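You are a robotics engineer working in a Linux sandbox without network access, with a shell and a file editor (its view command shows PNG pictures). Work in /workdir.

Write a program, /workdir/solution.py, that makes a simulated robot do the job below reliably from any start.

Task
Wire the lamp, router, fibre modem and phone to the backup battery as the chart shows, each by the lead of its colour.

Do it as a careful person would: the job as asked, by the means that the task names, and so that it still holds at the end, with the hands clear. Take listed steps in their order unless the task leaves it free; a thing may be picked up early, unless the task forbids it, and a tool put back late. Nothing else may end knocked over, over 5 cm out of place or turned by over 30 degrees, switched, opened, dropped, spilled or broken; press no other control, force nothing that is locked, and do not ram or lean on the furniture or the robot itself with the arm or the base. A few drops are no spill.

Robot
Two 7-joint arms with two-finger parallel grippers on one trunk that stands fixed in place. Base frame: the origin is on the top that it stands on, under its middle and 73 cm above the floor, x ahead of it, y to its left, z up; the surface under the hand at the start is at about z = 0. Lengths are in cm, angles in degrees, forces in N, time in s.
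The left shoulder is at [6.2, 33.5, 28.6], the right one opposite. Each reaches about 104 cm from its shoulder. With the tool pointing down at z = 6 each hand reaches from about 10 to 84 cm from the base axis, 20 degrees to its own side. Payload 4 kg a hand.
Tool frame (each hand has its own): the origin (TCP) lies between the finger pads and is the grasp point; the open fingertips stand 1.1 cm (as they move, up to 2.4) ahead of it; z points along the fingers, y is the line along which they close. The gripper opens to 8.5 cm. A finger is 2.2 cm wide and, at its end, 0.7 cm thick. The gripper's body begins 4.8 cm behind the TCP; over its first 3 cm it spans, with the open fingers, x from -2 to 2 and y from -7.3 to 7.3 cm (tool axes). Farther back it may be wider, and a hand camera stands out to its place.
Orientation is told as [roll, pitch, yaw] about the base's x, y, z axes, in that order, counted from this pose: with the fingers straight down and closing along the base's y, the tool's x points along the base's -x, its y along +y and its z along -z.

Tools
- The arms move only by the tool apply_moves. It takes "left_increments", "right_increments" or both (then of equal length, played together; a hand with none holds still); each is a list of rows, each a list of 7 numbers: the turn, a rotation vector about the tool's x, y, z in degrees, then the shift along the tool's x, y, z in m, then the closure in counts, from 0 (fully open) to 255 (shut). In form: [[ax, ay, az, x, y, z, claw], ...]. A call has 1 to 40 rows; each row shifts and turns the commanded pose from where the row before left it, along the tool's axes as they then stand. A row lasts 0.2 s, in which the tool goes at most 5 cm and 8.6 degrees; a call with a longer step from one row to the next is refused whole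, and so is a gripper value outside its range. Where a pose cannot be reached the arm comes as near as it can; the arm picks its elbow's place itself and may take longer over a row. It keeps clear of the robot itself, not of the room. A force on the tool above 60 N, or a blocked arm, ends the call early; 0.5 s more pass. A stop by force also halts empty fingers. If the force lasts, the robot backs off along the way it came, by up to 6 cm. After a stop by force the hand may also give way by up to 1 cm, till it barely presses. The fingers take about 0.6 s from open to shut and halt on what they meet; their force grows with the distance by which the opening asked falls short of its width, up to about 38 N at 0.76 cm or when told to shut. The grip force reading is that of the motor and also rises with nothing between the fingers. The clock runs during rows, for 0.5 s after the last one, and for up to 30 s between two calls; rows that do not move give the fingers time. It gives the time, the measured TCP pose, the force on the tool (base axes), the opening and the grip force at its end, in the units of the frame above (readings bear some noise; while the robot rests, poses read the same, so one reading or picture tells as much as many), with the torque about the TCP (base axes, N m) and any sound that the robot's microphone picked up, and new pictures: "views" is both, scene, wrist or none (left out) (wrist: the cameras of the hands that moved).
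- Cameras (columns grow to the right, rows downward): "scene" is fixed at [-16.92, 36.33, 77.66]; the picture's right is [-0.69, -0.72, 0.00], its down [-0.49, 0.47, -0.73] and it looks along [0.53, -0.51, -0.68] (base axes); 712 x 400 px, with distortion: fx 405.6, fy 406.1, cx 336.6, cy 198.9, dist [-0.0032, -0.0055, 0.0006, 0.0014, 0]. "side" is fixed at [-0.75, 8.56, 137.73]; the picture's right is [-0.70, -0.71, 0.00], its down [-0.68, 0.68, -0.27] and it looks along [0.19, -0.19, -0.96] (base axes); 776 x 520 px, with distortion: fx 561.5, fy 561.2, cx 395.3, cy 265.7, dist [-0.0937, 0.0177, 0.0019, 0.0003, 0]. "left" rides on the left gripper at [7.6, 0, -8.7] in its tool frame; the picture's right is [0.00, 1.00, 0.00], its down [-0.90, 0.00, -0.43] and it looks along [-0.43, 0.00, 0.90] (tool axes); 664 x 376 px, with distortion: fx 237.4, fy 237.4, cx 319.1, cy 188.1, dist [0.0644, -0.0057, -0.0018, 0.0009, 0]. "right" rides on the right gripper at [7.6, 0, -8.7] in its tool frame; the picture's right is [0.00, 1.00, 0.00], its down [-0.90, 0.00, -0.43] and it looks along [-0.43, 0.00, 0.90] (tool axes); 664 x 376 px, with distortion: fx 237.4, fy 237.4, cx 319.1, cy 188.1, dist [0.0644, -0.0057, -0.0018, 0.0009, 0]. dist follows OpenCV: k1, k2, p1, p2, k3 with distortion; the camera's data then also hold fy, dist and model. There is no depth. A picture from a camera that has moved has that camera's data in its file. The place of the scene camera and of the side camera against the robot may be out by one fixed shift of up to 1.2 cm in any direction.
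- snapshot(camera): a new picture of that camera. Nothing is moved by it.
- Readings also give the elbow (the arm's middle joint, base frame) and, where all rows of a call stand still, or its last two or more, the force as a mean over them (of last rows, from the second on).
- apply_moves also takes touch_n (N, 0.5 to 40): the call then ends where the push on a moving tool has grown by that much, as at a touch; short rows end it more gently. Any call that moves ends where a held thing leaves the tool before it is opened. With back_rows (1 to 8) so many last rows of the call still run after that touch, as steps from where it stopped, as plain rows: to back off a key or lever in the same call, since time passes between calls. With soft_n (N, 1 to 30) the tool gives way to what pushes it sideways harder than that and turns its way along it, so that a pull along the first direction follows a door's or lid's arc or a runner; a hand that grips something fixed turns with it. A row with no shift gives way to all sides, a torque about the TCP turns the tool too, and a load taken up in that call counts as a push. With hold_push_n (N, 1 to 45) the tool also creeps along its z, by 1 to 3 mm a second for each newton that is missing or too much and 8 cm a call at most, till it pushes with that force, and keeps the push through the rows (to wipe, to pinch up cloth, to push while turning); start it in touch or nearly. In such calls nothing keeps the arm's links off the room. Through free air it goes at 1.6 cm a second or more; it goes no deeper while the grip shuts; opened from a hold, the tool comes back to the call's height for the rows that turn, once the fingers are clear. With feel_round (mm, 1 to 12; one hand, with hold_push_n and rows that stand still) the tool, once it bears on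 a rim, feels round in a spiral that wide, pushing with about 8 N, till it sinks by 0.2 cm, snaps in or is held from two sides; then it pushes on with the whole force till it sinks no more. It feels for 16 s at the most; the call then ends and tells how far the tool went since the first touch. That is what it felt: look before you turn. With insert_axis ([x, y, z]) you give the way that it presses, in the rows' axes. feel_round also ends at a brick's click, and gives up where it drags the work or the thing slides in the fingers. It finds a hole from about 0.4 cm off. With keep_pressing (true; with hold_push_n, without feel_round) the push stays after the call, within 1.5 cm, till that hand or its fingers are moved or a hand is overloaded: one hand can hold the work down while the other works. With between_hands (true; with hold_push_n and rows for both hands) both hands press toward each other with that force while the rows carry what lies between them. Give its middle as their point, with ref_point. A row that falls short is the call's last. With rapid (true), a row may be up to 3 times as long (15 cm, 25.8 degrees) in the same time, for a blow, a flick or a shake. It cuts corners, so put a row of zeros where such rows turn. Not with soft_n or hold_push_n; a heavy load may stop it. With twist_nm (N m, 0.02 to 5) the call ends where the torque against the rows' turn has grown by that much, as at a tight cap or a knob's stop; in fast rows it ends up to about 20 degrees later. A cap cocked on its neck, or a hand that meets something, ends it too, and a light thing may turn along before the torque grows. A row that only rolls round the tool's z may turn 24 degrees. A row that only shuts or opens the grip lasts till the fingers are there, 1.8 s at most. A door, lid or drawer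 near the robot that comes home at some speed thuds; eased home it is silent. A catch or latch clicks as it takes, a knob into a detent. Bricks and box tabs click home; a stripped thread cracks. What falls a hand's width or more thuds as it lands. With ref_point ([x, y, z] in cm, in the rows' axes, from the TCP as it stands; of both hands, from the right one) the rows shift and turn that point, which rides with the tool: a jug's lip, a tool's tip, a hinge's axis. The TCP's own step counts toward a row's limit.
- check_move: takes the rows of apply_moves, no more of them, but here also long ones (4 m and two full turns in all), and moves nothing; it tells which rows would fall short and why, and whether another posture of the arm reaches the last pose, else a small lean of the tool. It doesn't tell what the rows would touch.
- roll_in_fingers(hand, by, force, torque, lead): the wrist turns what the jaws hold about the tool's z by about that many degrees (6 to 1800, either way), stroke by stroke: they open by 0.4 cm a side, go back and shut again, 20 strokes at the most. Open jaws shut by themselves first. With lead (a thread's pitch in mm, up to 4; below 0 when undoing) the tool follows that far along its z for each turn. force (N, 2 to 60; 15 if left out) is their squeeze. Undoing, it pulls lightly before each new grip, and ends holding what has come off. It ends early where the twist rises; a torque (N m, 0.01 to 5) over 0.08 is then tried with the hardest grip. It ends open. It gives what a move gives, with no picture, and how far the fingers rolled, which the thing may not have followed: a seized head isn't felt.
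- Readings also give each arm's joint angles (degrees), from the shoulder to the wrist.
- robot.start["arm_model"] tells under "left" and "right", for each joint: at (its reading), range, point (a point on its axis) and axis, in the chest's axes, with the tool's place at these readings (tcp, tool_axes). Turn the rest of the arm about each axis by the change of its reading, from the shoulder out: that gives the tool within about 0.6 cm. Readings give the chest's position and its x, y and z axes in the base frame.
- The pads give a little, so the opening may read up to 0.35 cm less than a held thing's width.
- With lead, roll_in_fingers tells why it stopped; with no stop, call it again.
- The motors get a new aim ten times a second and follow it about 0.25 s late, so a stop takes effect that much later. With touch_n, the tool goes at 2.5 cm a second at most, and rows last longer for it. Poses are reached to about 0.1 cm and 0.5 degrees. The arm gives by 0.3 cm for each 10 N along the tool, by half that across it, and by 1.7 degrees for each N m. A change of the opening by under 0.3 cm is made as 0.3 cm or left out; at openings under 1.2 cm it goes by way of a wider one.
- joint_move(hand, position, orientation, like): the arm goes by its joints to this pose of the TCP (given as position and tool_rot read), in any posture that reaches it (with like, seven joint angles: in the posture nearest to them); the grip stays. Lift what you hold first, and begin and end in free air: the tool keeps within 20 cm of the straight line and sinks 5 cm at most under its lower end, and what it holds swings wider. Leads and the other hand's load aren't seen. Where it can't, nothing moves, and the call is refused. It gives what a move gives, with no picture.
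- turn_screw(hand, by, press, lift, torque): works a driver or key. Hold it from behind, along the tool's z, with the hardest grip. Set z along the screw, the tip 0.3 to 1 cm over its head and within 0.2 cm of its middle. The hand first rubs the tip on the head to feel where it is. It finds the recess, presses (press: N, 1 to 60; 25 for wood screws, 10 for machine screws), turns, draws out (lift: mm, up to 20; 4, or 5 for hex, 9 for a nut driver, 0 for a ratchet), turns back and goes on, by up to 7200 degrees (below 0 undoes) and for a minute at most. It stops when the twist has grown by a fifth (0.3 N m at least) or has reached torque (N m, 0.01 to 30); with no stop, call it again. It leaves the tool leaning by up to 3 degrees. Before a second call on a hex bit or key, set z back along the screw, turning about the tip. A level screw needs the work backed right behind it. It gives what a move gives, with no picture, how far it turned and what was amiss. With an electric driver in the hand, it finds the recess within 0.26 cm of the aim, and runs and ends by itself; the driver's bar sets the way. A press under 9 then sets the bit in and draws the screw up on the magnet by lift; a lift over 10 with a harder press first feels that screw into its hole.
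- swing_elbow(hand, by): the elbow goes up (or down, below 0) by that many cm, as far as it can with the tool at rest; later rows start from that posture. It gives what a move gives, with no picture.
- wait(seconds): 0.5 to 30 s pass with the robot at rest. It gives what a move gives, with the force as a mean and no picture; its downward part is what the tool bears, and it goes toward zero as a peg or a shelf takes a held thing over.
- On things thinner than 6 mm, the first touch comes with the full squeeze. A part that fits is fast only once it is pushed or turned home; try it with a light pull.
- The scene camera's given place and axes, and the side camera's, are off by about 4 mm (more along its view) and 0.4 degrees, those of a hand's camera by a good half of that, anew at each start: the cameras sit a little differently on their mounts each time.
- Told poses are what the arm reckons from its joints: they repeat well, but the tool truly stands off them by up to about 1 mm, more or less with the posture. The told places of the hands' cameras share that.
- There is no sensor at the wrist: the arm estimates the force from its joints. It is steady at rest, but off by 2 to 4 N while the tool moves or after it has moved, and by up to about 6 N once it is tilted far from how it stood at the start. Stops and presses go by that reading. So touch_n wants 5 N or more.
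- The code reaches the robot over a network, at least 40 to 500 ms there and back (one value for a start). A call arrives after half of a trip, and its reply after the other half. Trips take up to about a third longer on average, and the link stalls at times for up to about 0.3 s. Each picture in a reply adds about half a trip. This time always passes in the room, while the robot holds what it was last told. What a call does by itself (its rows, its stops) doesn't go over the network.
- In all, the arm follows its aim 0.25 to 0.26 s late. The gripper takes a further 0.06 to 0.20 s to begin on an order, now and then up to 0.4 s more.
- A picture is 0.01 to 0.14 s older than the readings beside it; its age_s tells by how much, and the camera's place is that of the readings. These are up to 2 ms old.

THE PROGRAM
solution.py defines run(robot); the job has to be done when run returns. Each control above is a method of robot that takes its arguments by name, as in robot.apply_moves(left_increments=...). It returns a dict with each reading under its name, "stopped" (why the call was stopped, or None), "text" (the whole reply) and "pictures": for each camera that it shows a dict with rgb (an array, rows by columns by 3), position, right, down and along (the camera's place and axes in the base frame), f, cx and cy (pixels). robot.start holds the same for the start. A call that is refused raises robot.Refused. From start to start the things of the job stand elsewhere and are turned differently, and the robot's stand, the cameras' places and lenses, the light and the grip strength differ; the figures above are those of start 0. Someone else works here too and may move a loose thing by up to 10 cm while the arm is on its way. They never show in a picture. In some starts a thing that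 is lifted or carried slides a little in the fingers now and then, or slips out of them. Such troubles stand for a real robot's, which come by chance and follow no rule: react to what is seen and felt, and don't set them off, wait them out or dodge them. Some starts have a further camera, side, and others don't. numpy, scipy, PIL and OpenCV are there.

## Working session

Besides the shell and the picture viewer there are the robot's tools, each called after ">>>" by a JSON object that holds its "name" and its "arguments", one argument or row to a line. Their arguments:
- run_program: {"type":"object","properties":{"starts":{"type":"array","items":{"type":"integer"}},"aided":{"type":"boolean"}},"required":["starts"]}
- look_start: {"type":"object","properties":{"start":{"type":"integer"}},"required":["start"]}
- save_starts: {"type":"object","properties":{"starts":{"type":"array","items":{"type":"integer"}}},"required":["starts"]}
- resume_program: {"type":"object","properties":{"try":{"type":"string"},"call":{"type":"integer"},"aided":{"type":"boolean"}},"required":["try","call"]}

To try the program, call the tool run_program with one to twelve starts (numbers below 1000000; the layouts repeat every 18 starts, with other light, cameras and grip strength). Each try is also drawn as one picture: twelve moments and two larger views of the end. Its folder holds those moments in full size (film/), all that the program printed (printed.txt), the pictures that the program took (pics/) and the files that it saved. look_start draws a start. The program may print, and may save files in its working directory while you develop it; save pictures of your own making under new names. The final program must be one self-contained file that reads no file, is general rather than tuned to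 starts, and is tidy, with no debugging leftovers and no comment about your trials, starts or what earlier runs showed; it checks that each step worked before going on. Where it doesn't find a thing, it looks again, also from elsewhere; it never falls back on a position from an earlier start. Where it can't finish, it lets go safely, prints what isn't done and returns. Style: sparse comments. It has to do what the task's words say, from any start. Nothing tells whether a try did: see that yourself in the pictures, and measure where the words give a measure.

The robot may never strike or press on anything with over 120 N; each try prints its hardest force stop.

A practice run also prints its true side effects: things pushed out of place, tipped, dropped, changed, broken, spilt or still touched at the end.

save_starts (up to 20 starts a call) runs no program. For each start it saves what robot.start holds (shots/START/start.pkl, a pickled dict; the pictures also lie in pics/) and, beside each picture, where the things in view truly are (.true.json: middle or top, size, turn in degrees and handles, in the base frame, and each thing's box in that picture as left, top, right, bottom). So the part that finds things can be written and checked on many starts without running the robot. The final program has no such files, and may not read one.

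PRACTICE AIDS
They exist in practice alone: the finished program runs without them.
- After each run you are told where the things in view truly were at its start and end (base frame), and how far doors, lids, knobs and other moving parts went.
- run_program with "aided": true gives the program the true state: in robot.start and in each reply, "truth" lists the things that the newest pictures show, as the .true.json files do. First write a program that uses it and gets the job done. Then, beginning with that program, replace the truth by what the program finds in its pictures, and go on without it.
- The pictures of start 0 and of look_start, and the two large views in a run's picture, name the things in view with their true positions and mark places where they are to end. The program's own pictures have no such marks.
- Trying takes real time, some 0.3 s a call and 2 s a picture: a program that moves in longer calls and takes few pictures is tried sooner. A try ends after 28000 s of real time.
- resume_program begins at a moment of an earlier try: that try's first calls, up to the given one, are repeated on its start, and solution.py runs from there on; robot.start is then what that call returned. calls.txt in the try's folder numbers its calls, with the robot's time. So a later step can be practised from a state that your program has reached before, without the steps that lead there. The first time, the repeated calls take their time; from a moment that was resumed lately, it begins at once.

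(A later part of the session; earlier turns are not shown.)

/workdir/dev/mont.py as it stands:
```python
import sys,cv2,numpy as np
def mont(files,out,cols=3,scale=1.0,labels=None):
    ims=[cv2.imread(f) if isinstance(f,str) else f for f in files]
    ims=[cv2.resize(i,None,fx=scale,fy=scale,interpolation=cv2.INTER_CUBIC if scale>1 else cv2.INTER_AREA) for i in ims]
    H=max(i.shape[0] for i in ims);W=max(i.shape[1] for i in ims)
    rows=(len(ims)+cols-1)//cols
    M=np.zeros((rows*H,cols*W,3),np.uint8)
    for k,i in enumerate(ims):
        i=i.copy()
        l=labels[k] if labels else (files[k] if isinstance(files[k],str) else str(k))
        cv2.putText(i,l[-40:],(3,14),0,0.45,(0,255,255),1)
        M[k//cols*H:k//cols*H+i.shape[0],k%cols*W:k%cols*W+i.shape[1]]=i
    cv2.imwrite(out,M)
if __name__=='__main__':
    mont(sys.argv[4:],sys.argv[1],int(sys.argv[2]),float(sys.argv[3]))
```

View /workdir/view/a.png

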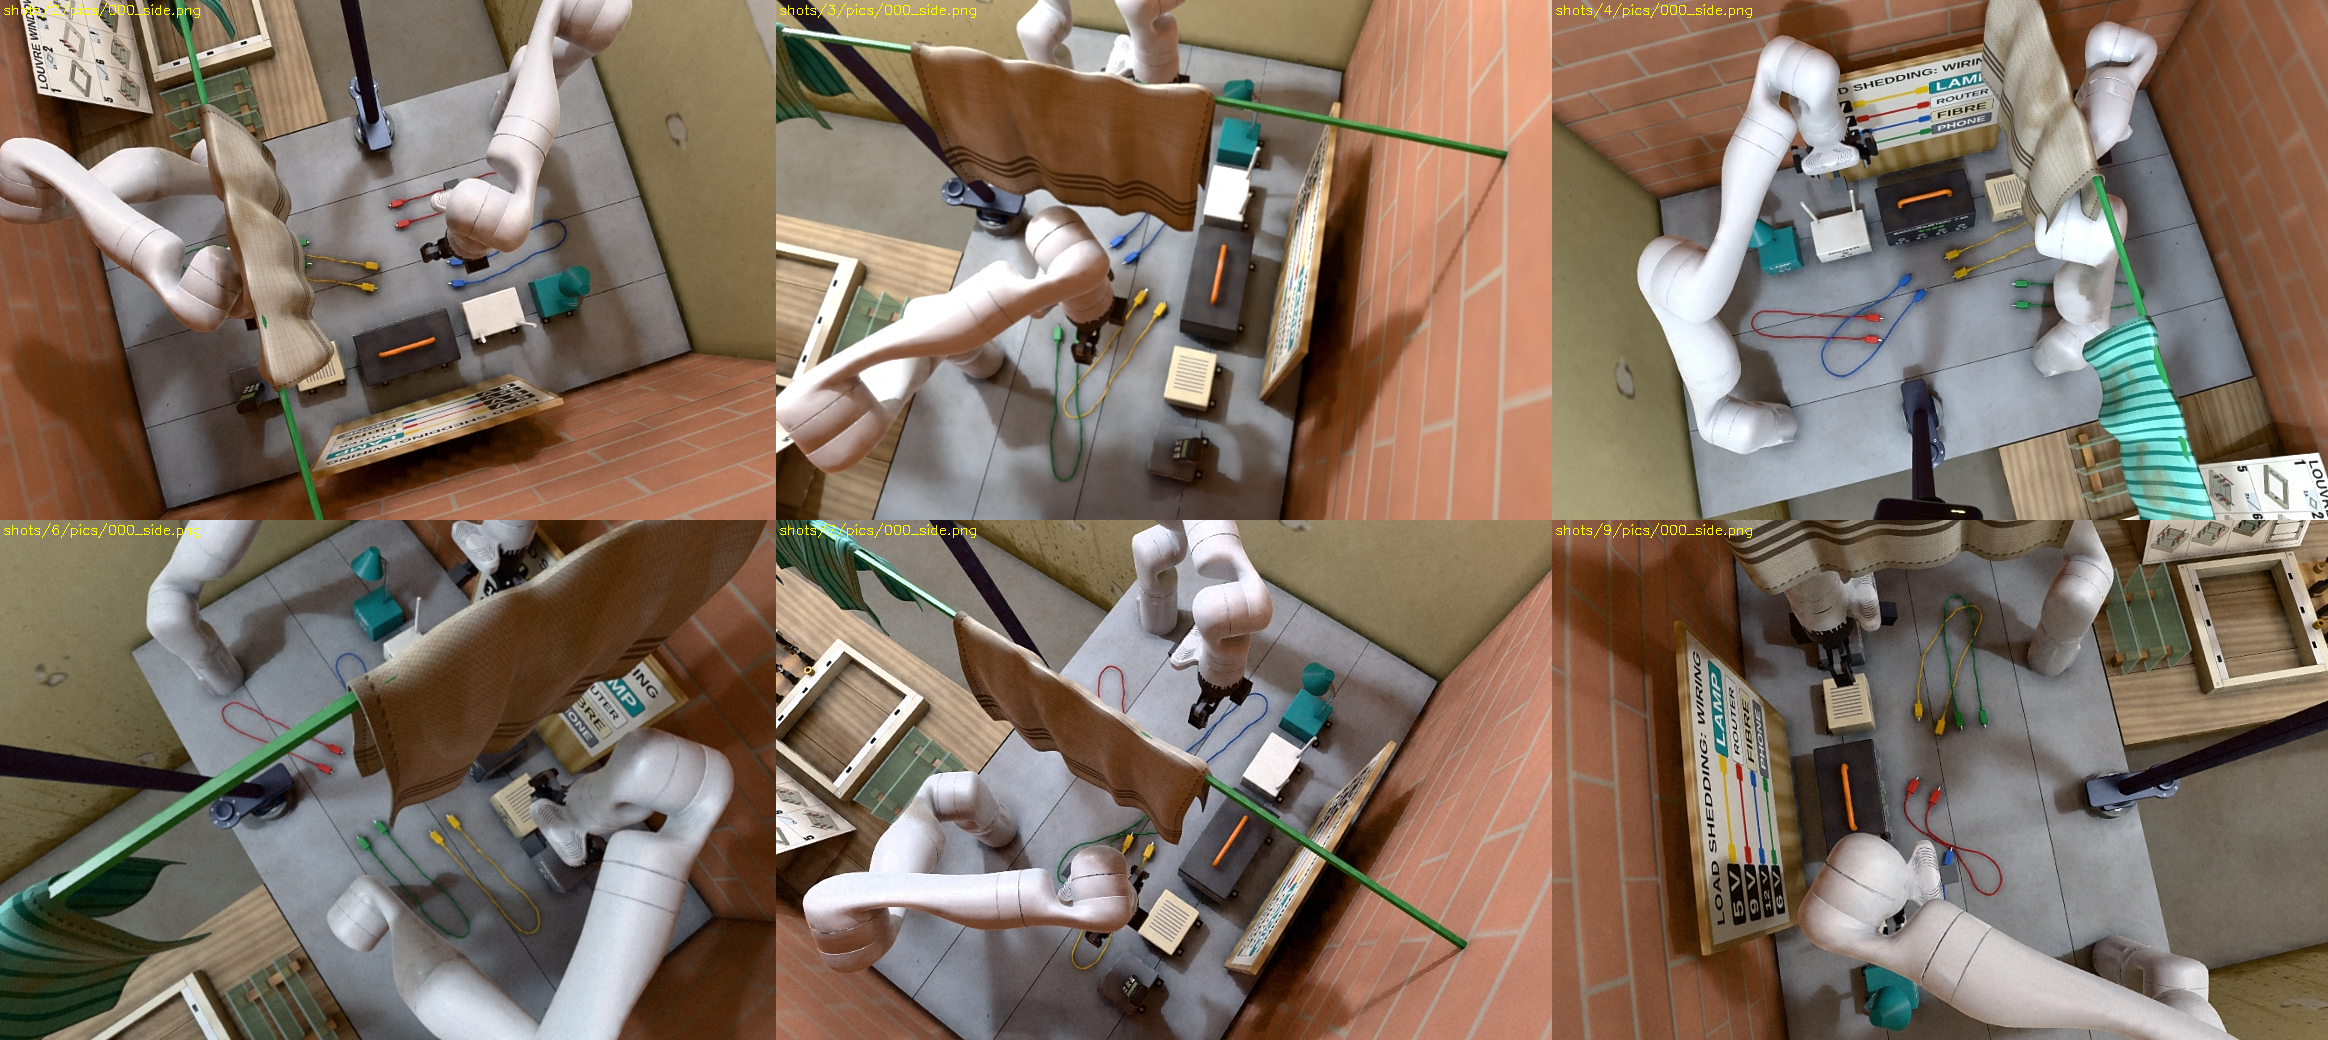

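```bash
cd /workdir; cat > dev/base.py <<'E'
import numpy as np, cv2, pickle
from scipy.spatial.transform import Rotation as Rot

R0 = np.diag([-1.0, 1.0, -1.0])
def rot_of(rpy):
    return Rot.from_euler('xyz', rpy, degrees=True).as_matrix() @ R0
def orient(yaw=0, lean=0):
    return rot_of([0, -lean, yaw])

class Arm:
    def __init__(s, robot, name):
        s.robot, s.name, s.claw = robot, name, 0
        s.take(robot.start)
    def take(s, r):
        s.p = np.array(r[s.name + '_position'], float)
        s.R = rot_of(r[s.name + '_tool_rot'])
    def rows(s, p, R, claw=None, step=4.0):
        if claw is not None: s.claw = claw
        rv = Rot.from_matrix(s.R.T @ R).as_rotvec()
        d = np.array(p, float) - s.p
        n = int(max(1, np.ceil(np.linalg.norm(d) / step), np.ceil(np.degrees(np.linalg.norm(rv)) / 7)))
        out = []; Rk = s.R
        for k in range(n):
            out.append([*np.degrees(rv / n), *(Rk.T @ d / n / 100), s.claw])
            Rk = Rk @ Rot.from_rotvec(rv / n).as_matrix()
        return [[float(v) for v in r] for r in out]
    def go(s, p, R, claw=None, step=4.0, **kw):
        r = s.robot.apply_moves(**{s.name + '_increments': s.rows(p, R, claw, step)}, **kw)
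        s.take(r)
        print(s.name, 'to', np.round(p, 2), 'at', s.p, r[s.name + '_tool_rot'], 'F', r[s.name + '_force'], 'w', r[s.name+'_width'], r[s.name+'_joint angles'], r[s.name+'_elbow'], r['stopped'], 't', r['t'])
        return r
E
cat dev/base.py > solution.py; cat >> solution.py <<'E'

def run(robot):
    L, Rr = Arm(robot, 'left'), Arm(robot, 'right')
    Rr.go([30, -35, 30], orient(0, 0), views='wrist')
    r = L.go([30, 5, 30], orient(0, 0), views='wrist')
    print(r['text'])
    L.go([30, 0, 20], orient(0, 0), views='wrist')
    L.go([30, -8, 22], orient(0, 50), views='wrist')
    L.go([34, -8, 12], orient(0, 25), views='both')
    L.go([38, -8, 8], orient(0, 20), views='wrist')
    L.go([38, 8, 8], orient(0, 20), views='wrist')
    L.go([38, 20, 8], orient(0, 20), views='wrist')
    L.go([32, 0, 8], orient(0, 0), views='wrist')
    L.go([30, 25, 25], orient(0, 0))
    Rr.go([30, -25, 25], orient(0, 0), views='wrist')
    Rr.go([38, -20, 8], orient(0, 20), views='wrist')
    Rr.go([38, -32, 8], orient(0, 20), views='wrist')
    Rr.go([38, -44, 8], orient(0, 20), views='wrist')
    Rr.go([30, -30, 25], orient(0, 0), views='both')
E
```

```text
(no output)
```

>>> {"name": "run_program", "arguments": {
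  "starts": [0]
}}

```text
start 0: the program ran to its end; ended at 31 s after 15 calls; force stops 0; side effects: none; picture: runs/002_start0/film.png
truly, at the start (base frame, cm): yellow lead middle [24.5, -41.9, 0.4]; yellow plug middle [30.6, -25.7, 0.8], turned -118.0 degrees; yellow plug middle [34.7, -29.6, 0.8], turned -106.0 degrees; red lead middle [29.3, 6.4, 0.3]; red plug middle [27.3, -10.1, 0.8], turned 94.0 degrees; red plug middle [32.5, -10.0, 0.8], turned 84.0 degrees; blue lead middle [35.7, 12.7, 0.3]; blue plug middle [31.0, -2.9, 0.8], turned -147.0 degrees; blue plug middle [36.1, -3.9, 0.8], turned 68.0 degrees; green lead middle [24.2, -33.9, 0.3]; green plug middle [14.6, -20.1, 0.8], turned 146.0 degrees; green plug middle [19.3, -18.0, 0.8], turned 171.0 degrees
truly, at the end (base frame, cm): yellow lead middle [24.5, -41.9, 0.4]; yellow plug middle [30.6, -25.7, 0.8], turned -118.0 degrees; yellow plug middle [34.7, -29.6, 0.8], turned -106.0 degrees; red lead middle [29.3, 6.4, 0.3]; red plug middle [27.3, -10.1, 0.8], turned 94.0 degrees; red plug middle [32.5, -10.0, 0.8], turned 84.0 degrees; blue lead middle [35.7, 12.7, 0.3]; blue plug middle [31.0, -2.9, 0.8], turned -147.0 degrees; blue plug middle [36.1, -3.9, 0.8], turned 68.0 degrees; green lead middle [24.2, -33.9, 0.3]; green plug middle [14.6, -20.1, 0.8], turned 146.0 degrees; green plug middle [19.3, -18.0, 0.8], turned 171.0 degrees
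p_force: 0.0
right_joint angles: [-3.4, -8.2, 1.5, 115.3, 0.2, 72.9, -175.2]
right_elbow: [0.0, -33.21, 70.2]
left joints allow a turn about the tool's z of: [110.0, -310.0]
chest position: [0.0, -0.0, 28.59]
chest axes: [[1.0, 0.0, 0.0], [0.0, 1.0, 0.0], [0.0, 0.0, 1.0]]
left to [30  0 20] at [ 3.000e+01 -1.000e-02  1.995e+01] [0.1, 0.0, 0.0] F [-0.9, -1.6, -0.8] w 8.51 [31.6, 23.4, -30.6, 102.1, 13.7, 58.3, 112.6] [20.3, 24.91, 67.3] None t 6.2
left to [30 -8 22] at [30.   -8.06 22.06] [0.2, -50.0, 0.0] F [-3.6, -0.6, 3.7] w 8.51 [79.9, 29.7, -13.3, 109.1, 65.2, 66.7, 46.4] [10.2, 12.7, 65.2] None t 8.7
left to [34 -8 12] at [33.92 -8.04 11.95] [-0.4, -25.0, 0.1] F [-2.3, 0.4, 1.4] w 8.51 [56.7, 34.9, -19.1, 105.6, 52.3, 45.4, 68.7] [19.58, 13.31, 63.2] None t 10.2
left to [38 -8  8] at [38.11 -8.03  7.99] [0.1, -19.8, 0.0] F [-1.2, -1.1, 1.2] w 8.51 [48.7, 41.0, -20.6, 101.0, 50.1, 42.2, 77.6] [24.62, 12.8, 60.5] None t 11.3
left to [38  8  8] at [37.95  8.16  8.06] [0.0, -19.9, 0.0] F [-1.9, 0.6, -0.2] w 8.51 [39.1, 28.9, -13.1, 127.0, 63.6, 24.1, 71.1] [21.98, 20.7, 65.48] None t 13.2
left to [38 20  8] at [38.07 19.91  8.1 ] [-0.1, -20.0, 0.0] F [-1.7, -2.6, 1.1] w 8.51 [33.1, 22.8, 2.6, 140.9, 96.4, 9.0, 54.1] [19.99, 24.5, 67.4] None t 14.7
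left to [32  0  8] at [ 3.192e+01 -1.000e-02  7.840e+00] [0.1, 0.0, -0.1] F [0.6, -0.4, -1.9] w 8.51 [27.9, 38.7, -35.3, 108.6, 32.2, 43.0, 98.5] [29.31, 21.4, 61.6] None t 17.4
left to [30 25 25] at [29.87 25.01 25.04] [-0.1, -0.2, -0.1] F [0.7, -0.8, -0.4] w 8.51 [-26.4, -3.8, -41.2, 120.4, -2.9, 62.3, 166.7] [2.81, 32.2, 70.51] None t 19.8
right to [ 30 -25  25] at [ 30.03 -24.9   24.92] [-0.2, 0.1, -0.1] F [-0.6, 0.1, 0.6] w 8.51 [-71.6, -13.9, -73.9, 119.6, -14.5, 65.1, -175.7] [1.7, -23.21, 69.28] None t 21.7
right to [ 38 -20   8] at [ 38.02 -20.01   8.05] [0.2, -20.2, -0.1] F [-1.6, 1.7, 0.5] w 8.51 [-116.6, -29.9, -130.5, 140.3, -92.4, 15.1, -112.1] [14.2, -13.11, 64.8] None t 24.3
right to [ 38 -32   8] at [ 38.19 -31.92   8.07] [0.2, -19.5, -0.1] F [-1.4, 1.6, 0.1] w 8.51 [-126.7, -57.9, -85.9, 145.0, -88.5, 67.4, -83.7] [26.6, -3.5, 50.42] None t 27.1
right to [ 38 -44   8] at [ 37.79 -44.07   7.93] [0.2, -20.2, 0.0] F [-0.6, 2.6, -0.2] w 8.51 [-157.8, -57.7, -89.4, 141.7, -87.0, 75.3, -58.8] [38.81, -18.29, 50.51] None t 28.6
right to [ 30 -30  25] at [ 30.03 -29.86  24.91] [-0.6, -0.4, 0.0] F [0.8, 0.2, -0.4] w 8.51 [-112.5, -55.5, -51.9, 121.7, -41.0, 97.1, -110.0] [18.7, -0.4, 51.99] None t 30.5
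```

```bash
cd /workdir; ls runs/002_start0 runs/002_start0/*/; cat runs/002_start0/calls.txt | cut -c1-200; head -30 runs/002_start0/printed.txt; python3 dev/mont.py view/a.png 3 1 runs/002_start0/pics/*_left.png;  python3 dev/mont.py view/b.png 3 1 runs/002_start0/pics/*_right.png runs/002_start0/pics/*_scene.png
```

```text
runs/002_start0:
calls.txt
film
film.png
pics
printed.txt
solution.py

runs/002_start0/film/:
00_0s.png
01_6s.png
02_6s.png
03_10s.png
04_10s.png
05_17s.png
06_17s.png
07_24s.png
08_24s.png
09_30s.png
10_30s.png
11_31s.png

runs/002_start0/pics/:
000_left.json
000_left.png
000_right.json
000_right.png
000_scene.json
000_scene.png
000_side.json
000_side.png
001_right.json
001_right.png
002_left.json
002_left.png
003_left.json
003_left.png
005_left.json
005_left.png
006_left.json
006_left.png
006_scene.json
006_scene.png
007_left.json
007_left.png
008_left.json
008_left.png
009_left.json
009_left.png
010_left.json
010_left.png
013_right.json
013_right.png
014_right.json
014_right.png
016_right.json
016_right.png
017_right.json
017_right.png
018_right.json
018_right.png
018_scene.json
018_scene.png
1 2.5 s apply_moves
2 4.8 s apply_moves
3 6.2 s apply_moves
4 8.7 s apply_moves
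5 10.2 s apply_moves
6 11.3 s apply_moves
7 13.2 s apply_moves
8 14.7 s apply_moves
9 17.4 s apply_moves
10 19.8 s apply_moves
11 21.7 s apply_moves
12 24.3 s apply_moves
13 27.1 s apply_moves
14 28.6 s apply_moves
15 30.5 s apply_moves
right to [ 30 -35  30] at [ 29.93 -35.03  30.07] [-0.1, -0.1, 0.0] F [0.5, -0.8, -1.5] w 8.51 [-3.5, -8.3, 1.3, 115.4, 0.3, 72.9, -175.3] [-0.11, -33.21, 70.2] None t 2.5
left to [30  5 30] at [29.98  5.02 30.01] [0.0, -0.1, 0.0] F [-0.1, -1.3, -0.3] w 8.51 [23.4, 11.5, -31.4, 96.9, 6.3, 73.3, 123.9] [13.61, 30.39, 69.91] None t 4.8
t: 4.8
left_position: [29.98, 5.02, 30.01]
left_tool_rot: [0.0, -0.1, 0.0]
left_force: [-0.1, -1.3, -0.3]
left_torque: [0.23, 0.03, -0.05]
left_width: 8.51
left_grip_force: 0.1
left_joint angles: [23.4, 11.5, -31.4, 96.9, 6.3, 73.3, 123.9]
left_elbow: [13.61, 30.39, 69.91]
right_position: [29.96, -35.04, 30.07]
right_tool_rot: [0.0, 0.0, 0.0]
right_force: [0.6, -0.8, -1.5]
right_torque: [0.05, -0.11, -0.11]
right_width: 8.51
right_grip_force: 0.0
right_joint angles: [-3.4, -8.2, 1.5, 115.3, 0.2, 72.9, -175.2]
right_elbow: [0.0, -33.21, 70.2]
left joints allow a turn about the tool's z of: [110.0, -310.0]
chest position: [0.0, -0.0, 28.59]
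chest axes: [[1.0, 0.0, 0.0], [0.0, 1.0, 0.0], [0.0, 0.0, 1.0]]
left to [30  0 20] at [ 3.000e+01 -1.000e-02  1.995e+01] [0.1, 0.0, 0.0] F [-0.9, -1.6, -0.8] w 8.51 [31.6, 23.4, -30.6, 102.1, 13.7, 58.3, 112.6] [20.3, 24.91, 67.3] None t 6.2
left to [30 -8 22] at [30.   -8.06 22.06] [0.2, -50.0, 0.0] F [-3.6, -0.6, 3.7] w 8.51 [79.9, 29.7, -13.3, 109.1, 65.2, 66.7, 46.4] [10.2, 12.7, 65.2] None t 8.7
left to [34 -8 12] at [33.92 -8.04 11.95] [-0.4, -25.0, 0.1] F [-2.3, 0.4, 1.4] w 8.51 [56.7, 34.9, -19.1, 105.6, 52.3, 45.4, 68.7] [19.58, 13.31, 63.2] None t 10.2
left to [38 -8  8] at [38.11 -8.03  7.99] [0.1, -19.8, 0.0] F [-1.2, -1.1, 1.2] w 8.51 [48.7, 41.0, -20.6, 101.0, 50.1, 42.2, 77.6] [24.62, 12.8, 60.5] None t 11.3
left to [38  8  8] at [37.95  8.16  8.06] [0.0, -19.9, 0.0] F [-1.9, 0.6, -0.2] w 8.51 [39.1, 28.9, -13.1, 127.0, 63.6, 24.1, 71.1] [21.98, 20.7, 65.48] None t 13.2
left to [38 20  8] at [38.07 19.91  8.1 ] [-0.1, -20.0, 0.0] F [-1.7, -2.6, 1.1] w 8.51 [33.1, 22.8, 2.6, 140.9, 96.4, 9.0, 54.1] [19.99, 24.5, 67.4] None t 14.7
left to [32  0  8] at [ 3.192e+01 -1.000e-02  7.840e+00] [0.1, 0.0, -0.1] F [0.6, -0.4, -1.9] w 8.51 [27.9, 38.7, -35.3, 108.6, 32.2, 43.0, 98.5] [29.31, 21.4, 61.6] None t 17.4
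left to [30 25 25] at [29.87 25.01 25.04] [-0.1, -0.2, -0.1] F [0.7, -0.8, -0.4] w 8.51 [-26.4, -3.8, -41.2, 120.4, -2.9, 62.3, 166.7] [2.81, 32.2, 70.51] None t 19.8
```

View /workdir/view/a.png

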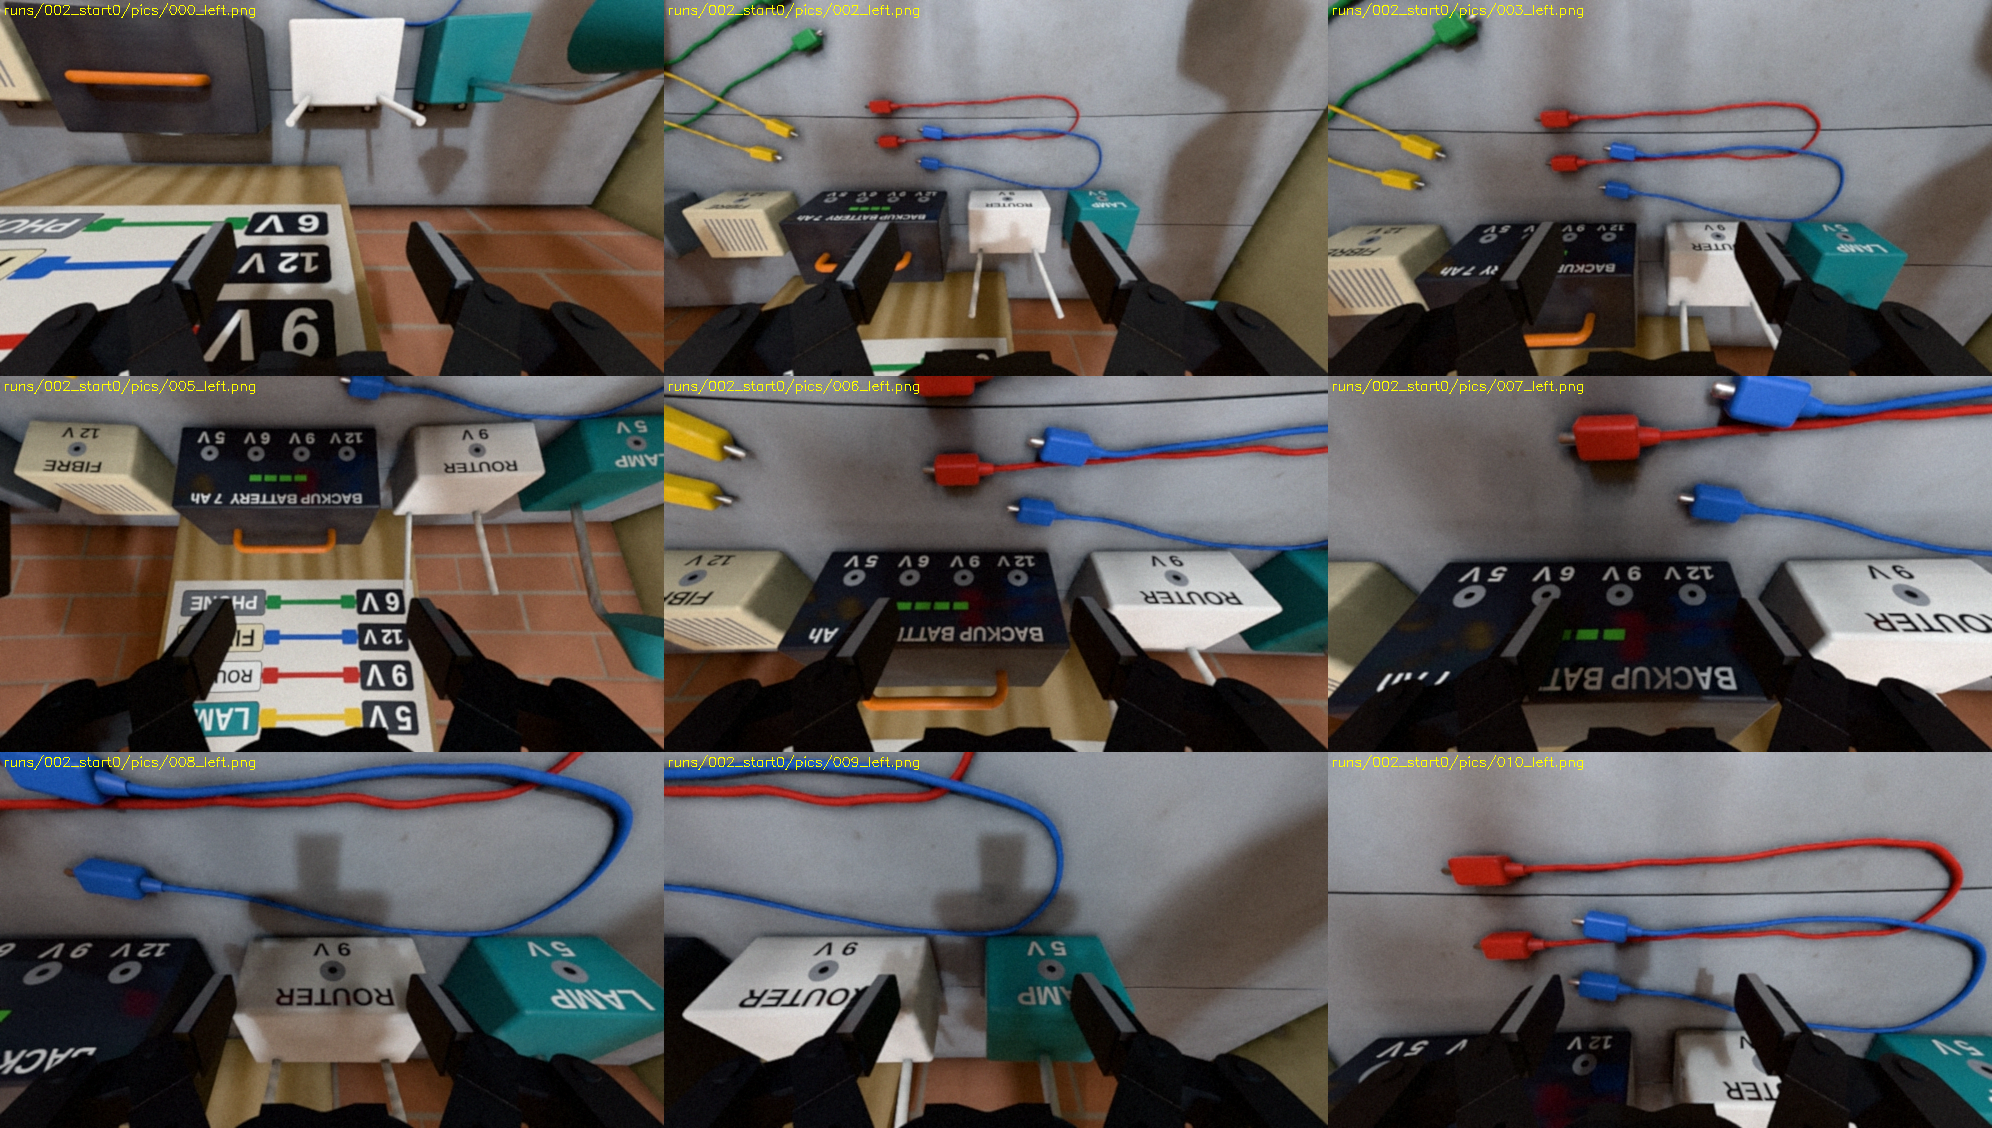

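View /workdir/view/b.png

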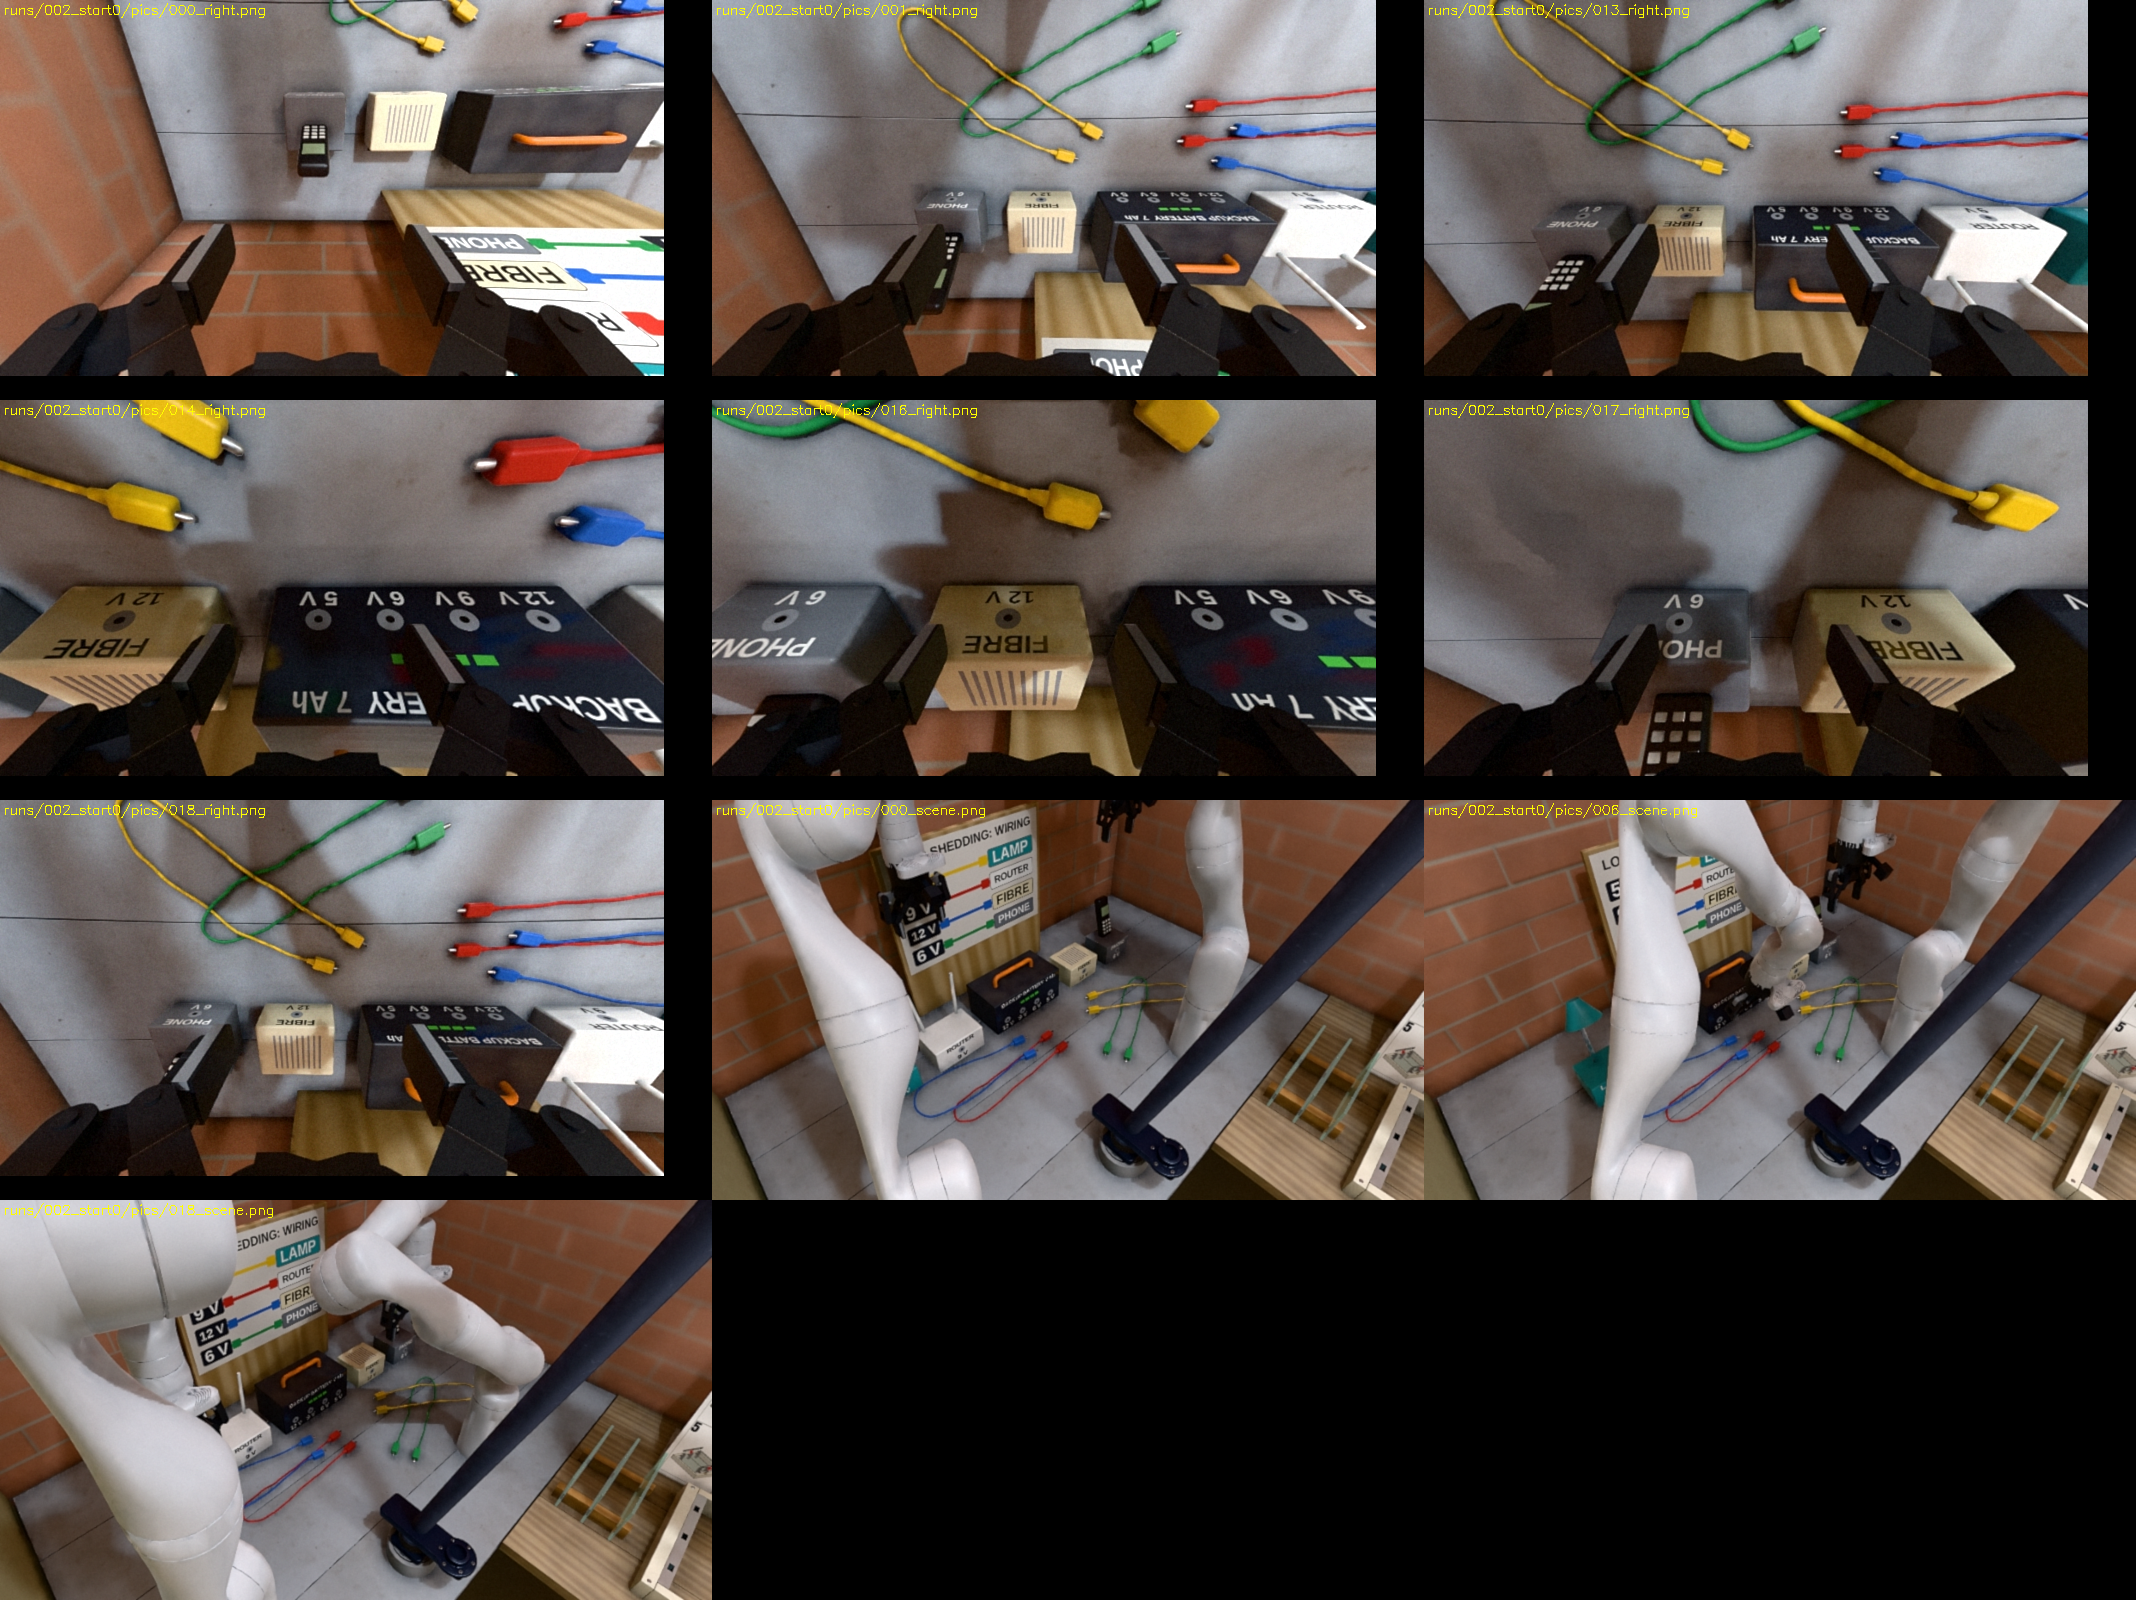

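```bash
cd /workdir; cat > dev/cam.py <<'E'
import numpy as np, cv2, json
def load(path):
    d=json.load(open(path.replace('.png','.json')))
    for k in('position','right','down','along','dist'): d[k]=np.array(d[k],float)
    d['rgb']=cv2.imread(path)[...,::-1].copy()
    return d
def KD(c): return np.array([[c['f'],0,c['cx']],[0,c['fy'],c['cy']],[0,0,1.]]),c['dist']
def Rm(c): return np.array([c['right'],c['down'],c['along']])
def ray(c,uv):
    K,D=KD(c); n=cv2.undistortPoints(np.array(uv,float).reshape(-1,1,2),K,D).reshape(-1,2)
    d=np.c_[n,np.ones(len(n))]@Rm(c); return d/np.linalg.norm(d,axis=1)[:,None]
def proj(c,P):
    P=np.array(P,float); q=(P-c['position'])@Rm(c).T
    x,y=q[...,0]/q[...,2],q[...,1]/q[...,2]; k1,k2,p1,p2,k3=c['dist']; r=x*x+y*y; g=1+k1*r+k2*r*r+k3*r**3
    return np.stack([c['f']*(x*g+2*p1*x*y+p2*(r+2*x*x))+c['cx'],c['fy']*(y*g+p1*(r+2*y*y)+2*p2*x*y)+c['cy']],-1)
def tri(cs,uvs):
    A=np.zeros((3,3));b=np.zeros(3)
    for c,uv in zip(cs,uvs):
        d=ray(c,uv)[0];M=np.eye(3)-np.outer(d,d);A+=M;b+=M@c['position']
    return np.linalg.solve(A,b)
def plane(c,o,a,b,na,nb,res):
    u,v=np.meshgrid(np.arange(na)*res,np.arange(nb)*res)
    P=np.array(o,float)+u[...,None]*np.array(a,float)+v[...,None]*np.array(b,float)
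    uv=proj(c,P).astype(np.float32)
    uv[((P-c['position'])@c['along'])<0.3*np.linalg.norm(P-c['position'],axis=-1)]=-10
    return cv2.remap(c['rgb'],uv[...,0],uv[...,1],cv2.INTER_CUBIC)
E
python3 - <<'E'
import sys; sys.path.insert(0,'dev')
from cam import *
P='runs/002_start0/pics/'
c={k:load(P+k+'.png') for k in ['002_left','003_left','005_left','006_left','007_left','008_left','009_left','014_right','016_right','017_right']}
print('12',tri([c['005_left'],c['006_left'],c['007_left'],c['008_left']],[(346,77),(1017-664,577-376),(1692-1328,594-376),(125,971-752)]))
print('5',tri([c['005_left'],c['006_left'],c['007_left'],c['014_right']],[(210,77),(854-664,577-376),(1469-1328,594-376),(318,219)]))
print('router',tri([c['005_left'],c['006_left'],c['008_left'],c['009_left']],[(473,74),(1177-664,577-376),(332,970-752),(823-664,970-752)]))
print('lamp',tri([c['008_left'],c['009_left']],[(569,970-752),(1051-664,969-752)]))
print('fibre',tri([c['014_right'],c['016_right'],c['017_right']],[(119,221),(1014-712,221),(1896-1424,222)]))
print('phone',tri([c['016_right'],c['017_right']],[(791-712,220),(1679-1424,222)]))
ims=[plane(c[k],[47.7,28,12],[0,-1,0],[0,0,-1],1600,260,0.05) for k in ['002_left','005_left','007_left','016_right']]
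cv2.imwrite('view/a.png',np.vstack(ims)[...,::-1])
E
```

```text
12 [41.18479511 -4.99901713  3.46510376]
5 [ 41.34530399 -20.0706768    3.41176969]
router [41.26346846  8.92694098  3.37504462]
lamp [41.19061387 24.59428602  3.42610225]
fibre [ 41.34549181 -33.34593854   3.6028467 ]
phone [ 42.17026709 -48.82854848   2.88223422]
```

View /workdir/view/a.png

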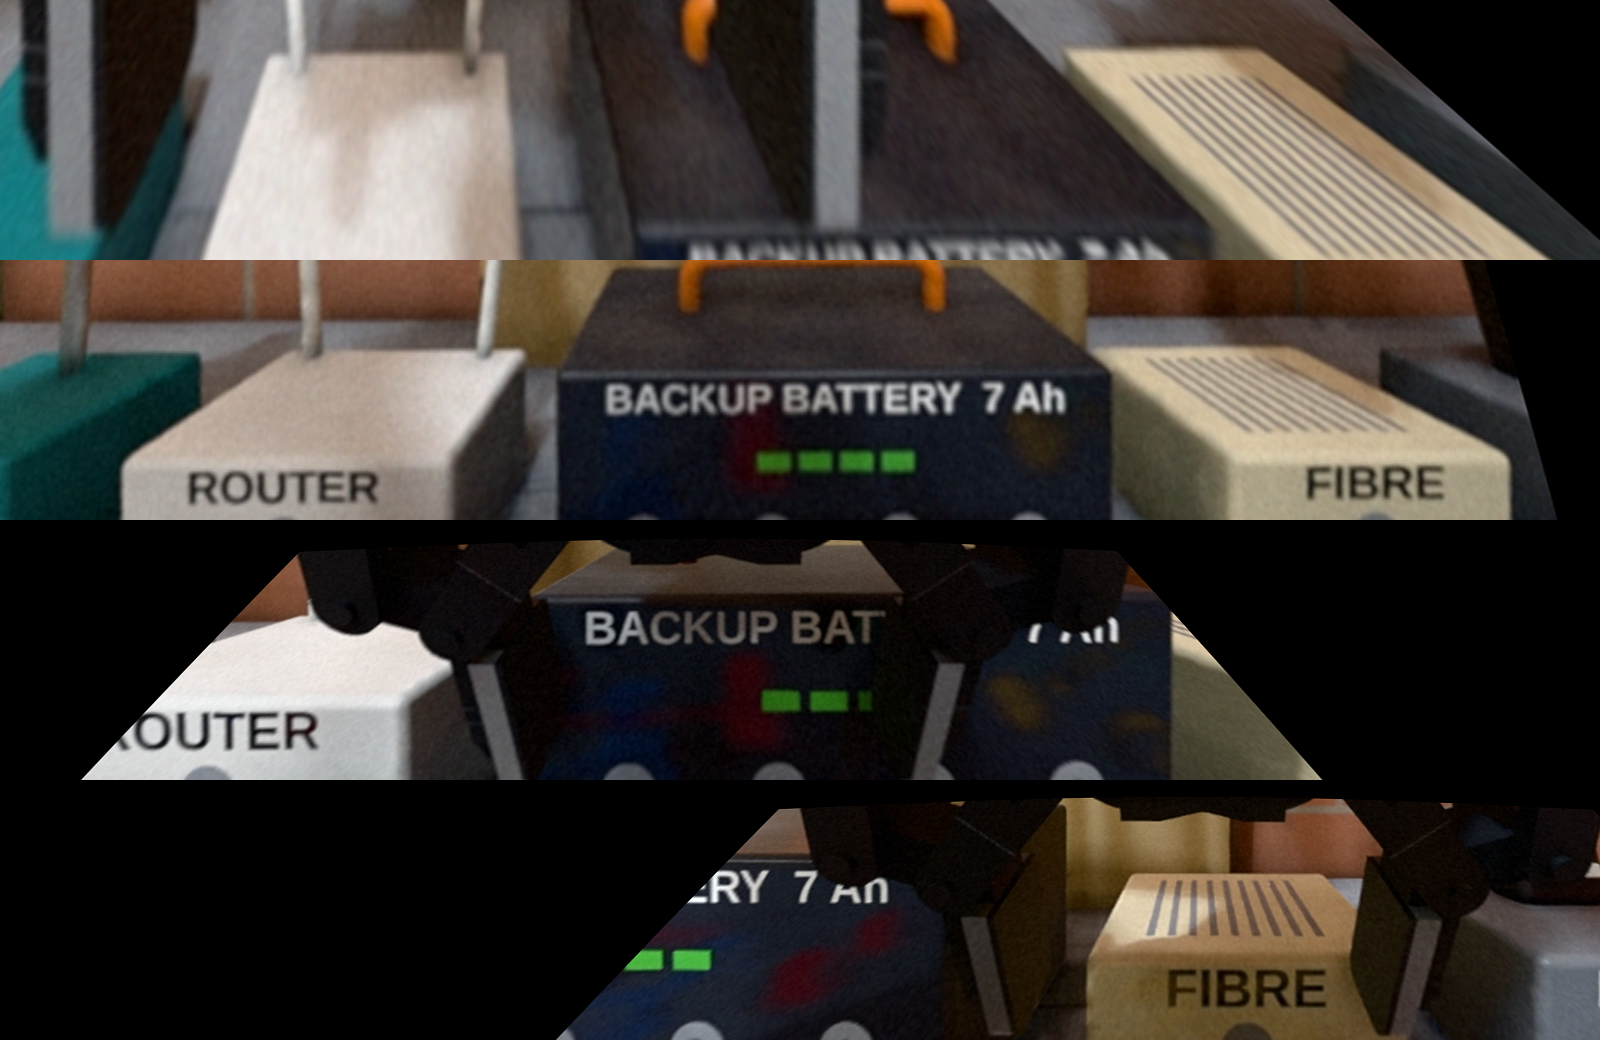

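```bash
cd /workdir; python3 - <<'E'
import sys; sys.path.insert(0,'dev')
from cam import *
P='runs/002_start0/pics/'
c={k:load(P+k+'.png') for k in ['002_left','003_left','005_left','006_left','007_left','008_left','009_left','010_left','014_right','016_right','017_right']}
ims=[plane(c[k],[41.25,32,11],[0,-1,0],[0,0,-1],1500,200,0.06) for k in ['002_left','005_left','016_right']]
ims.append(np.hstack([plane(c[k],[38,0,0.8],[0,-1,0],[-1,0,0],500,450,0.03) for k in ['006_left','007_left','010_left']]))
cv2.imwrite('view/a.png',np.vstack(ims)[...,::-1])
E
```

```text
(no output)
```

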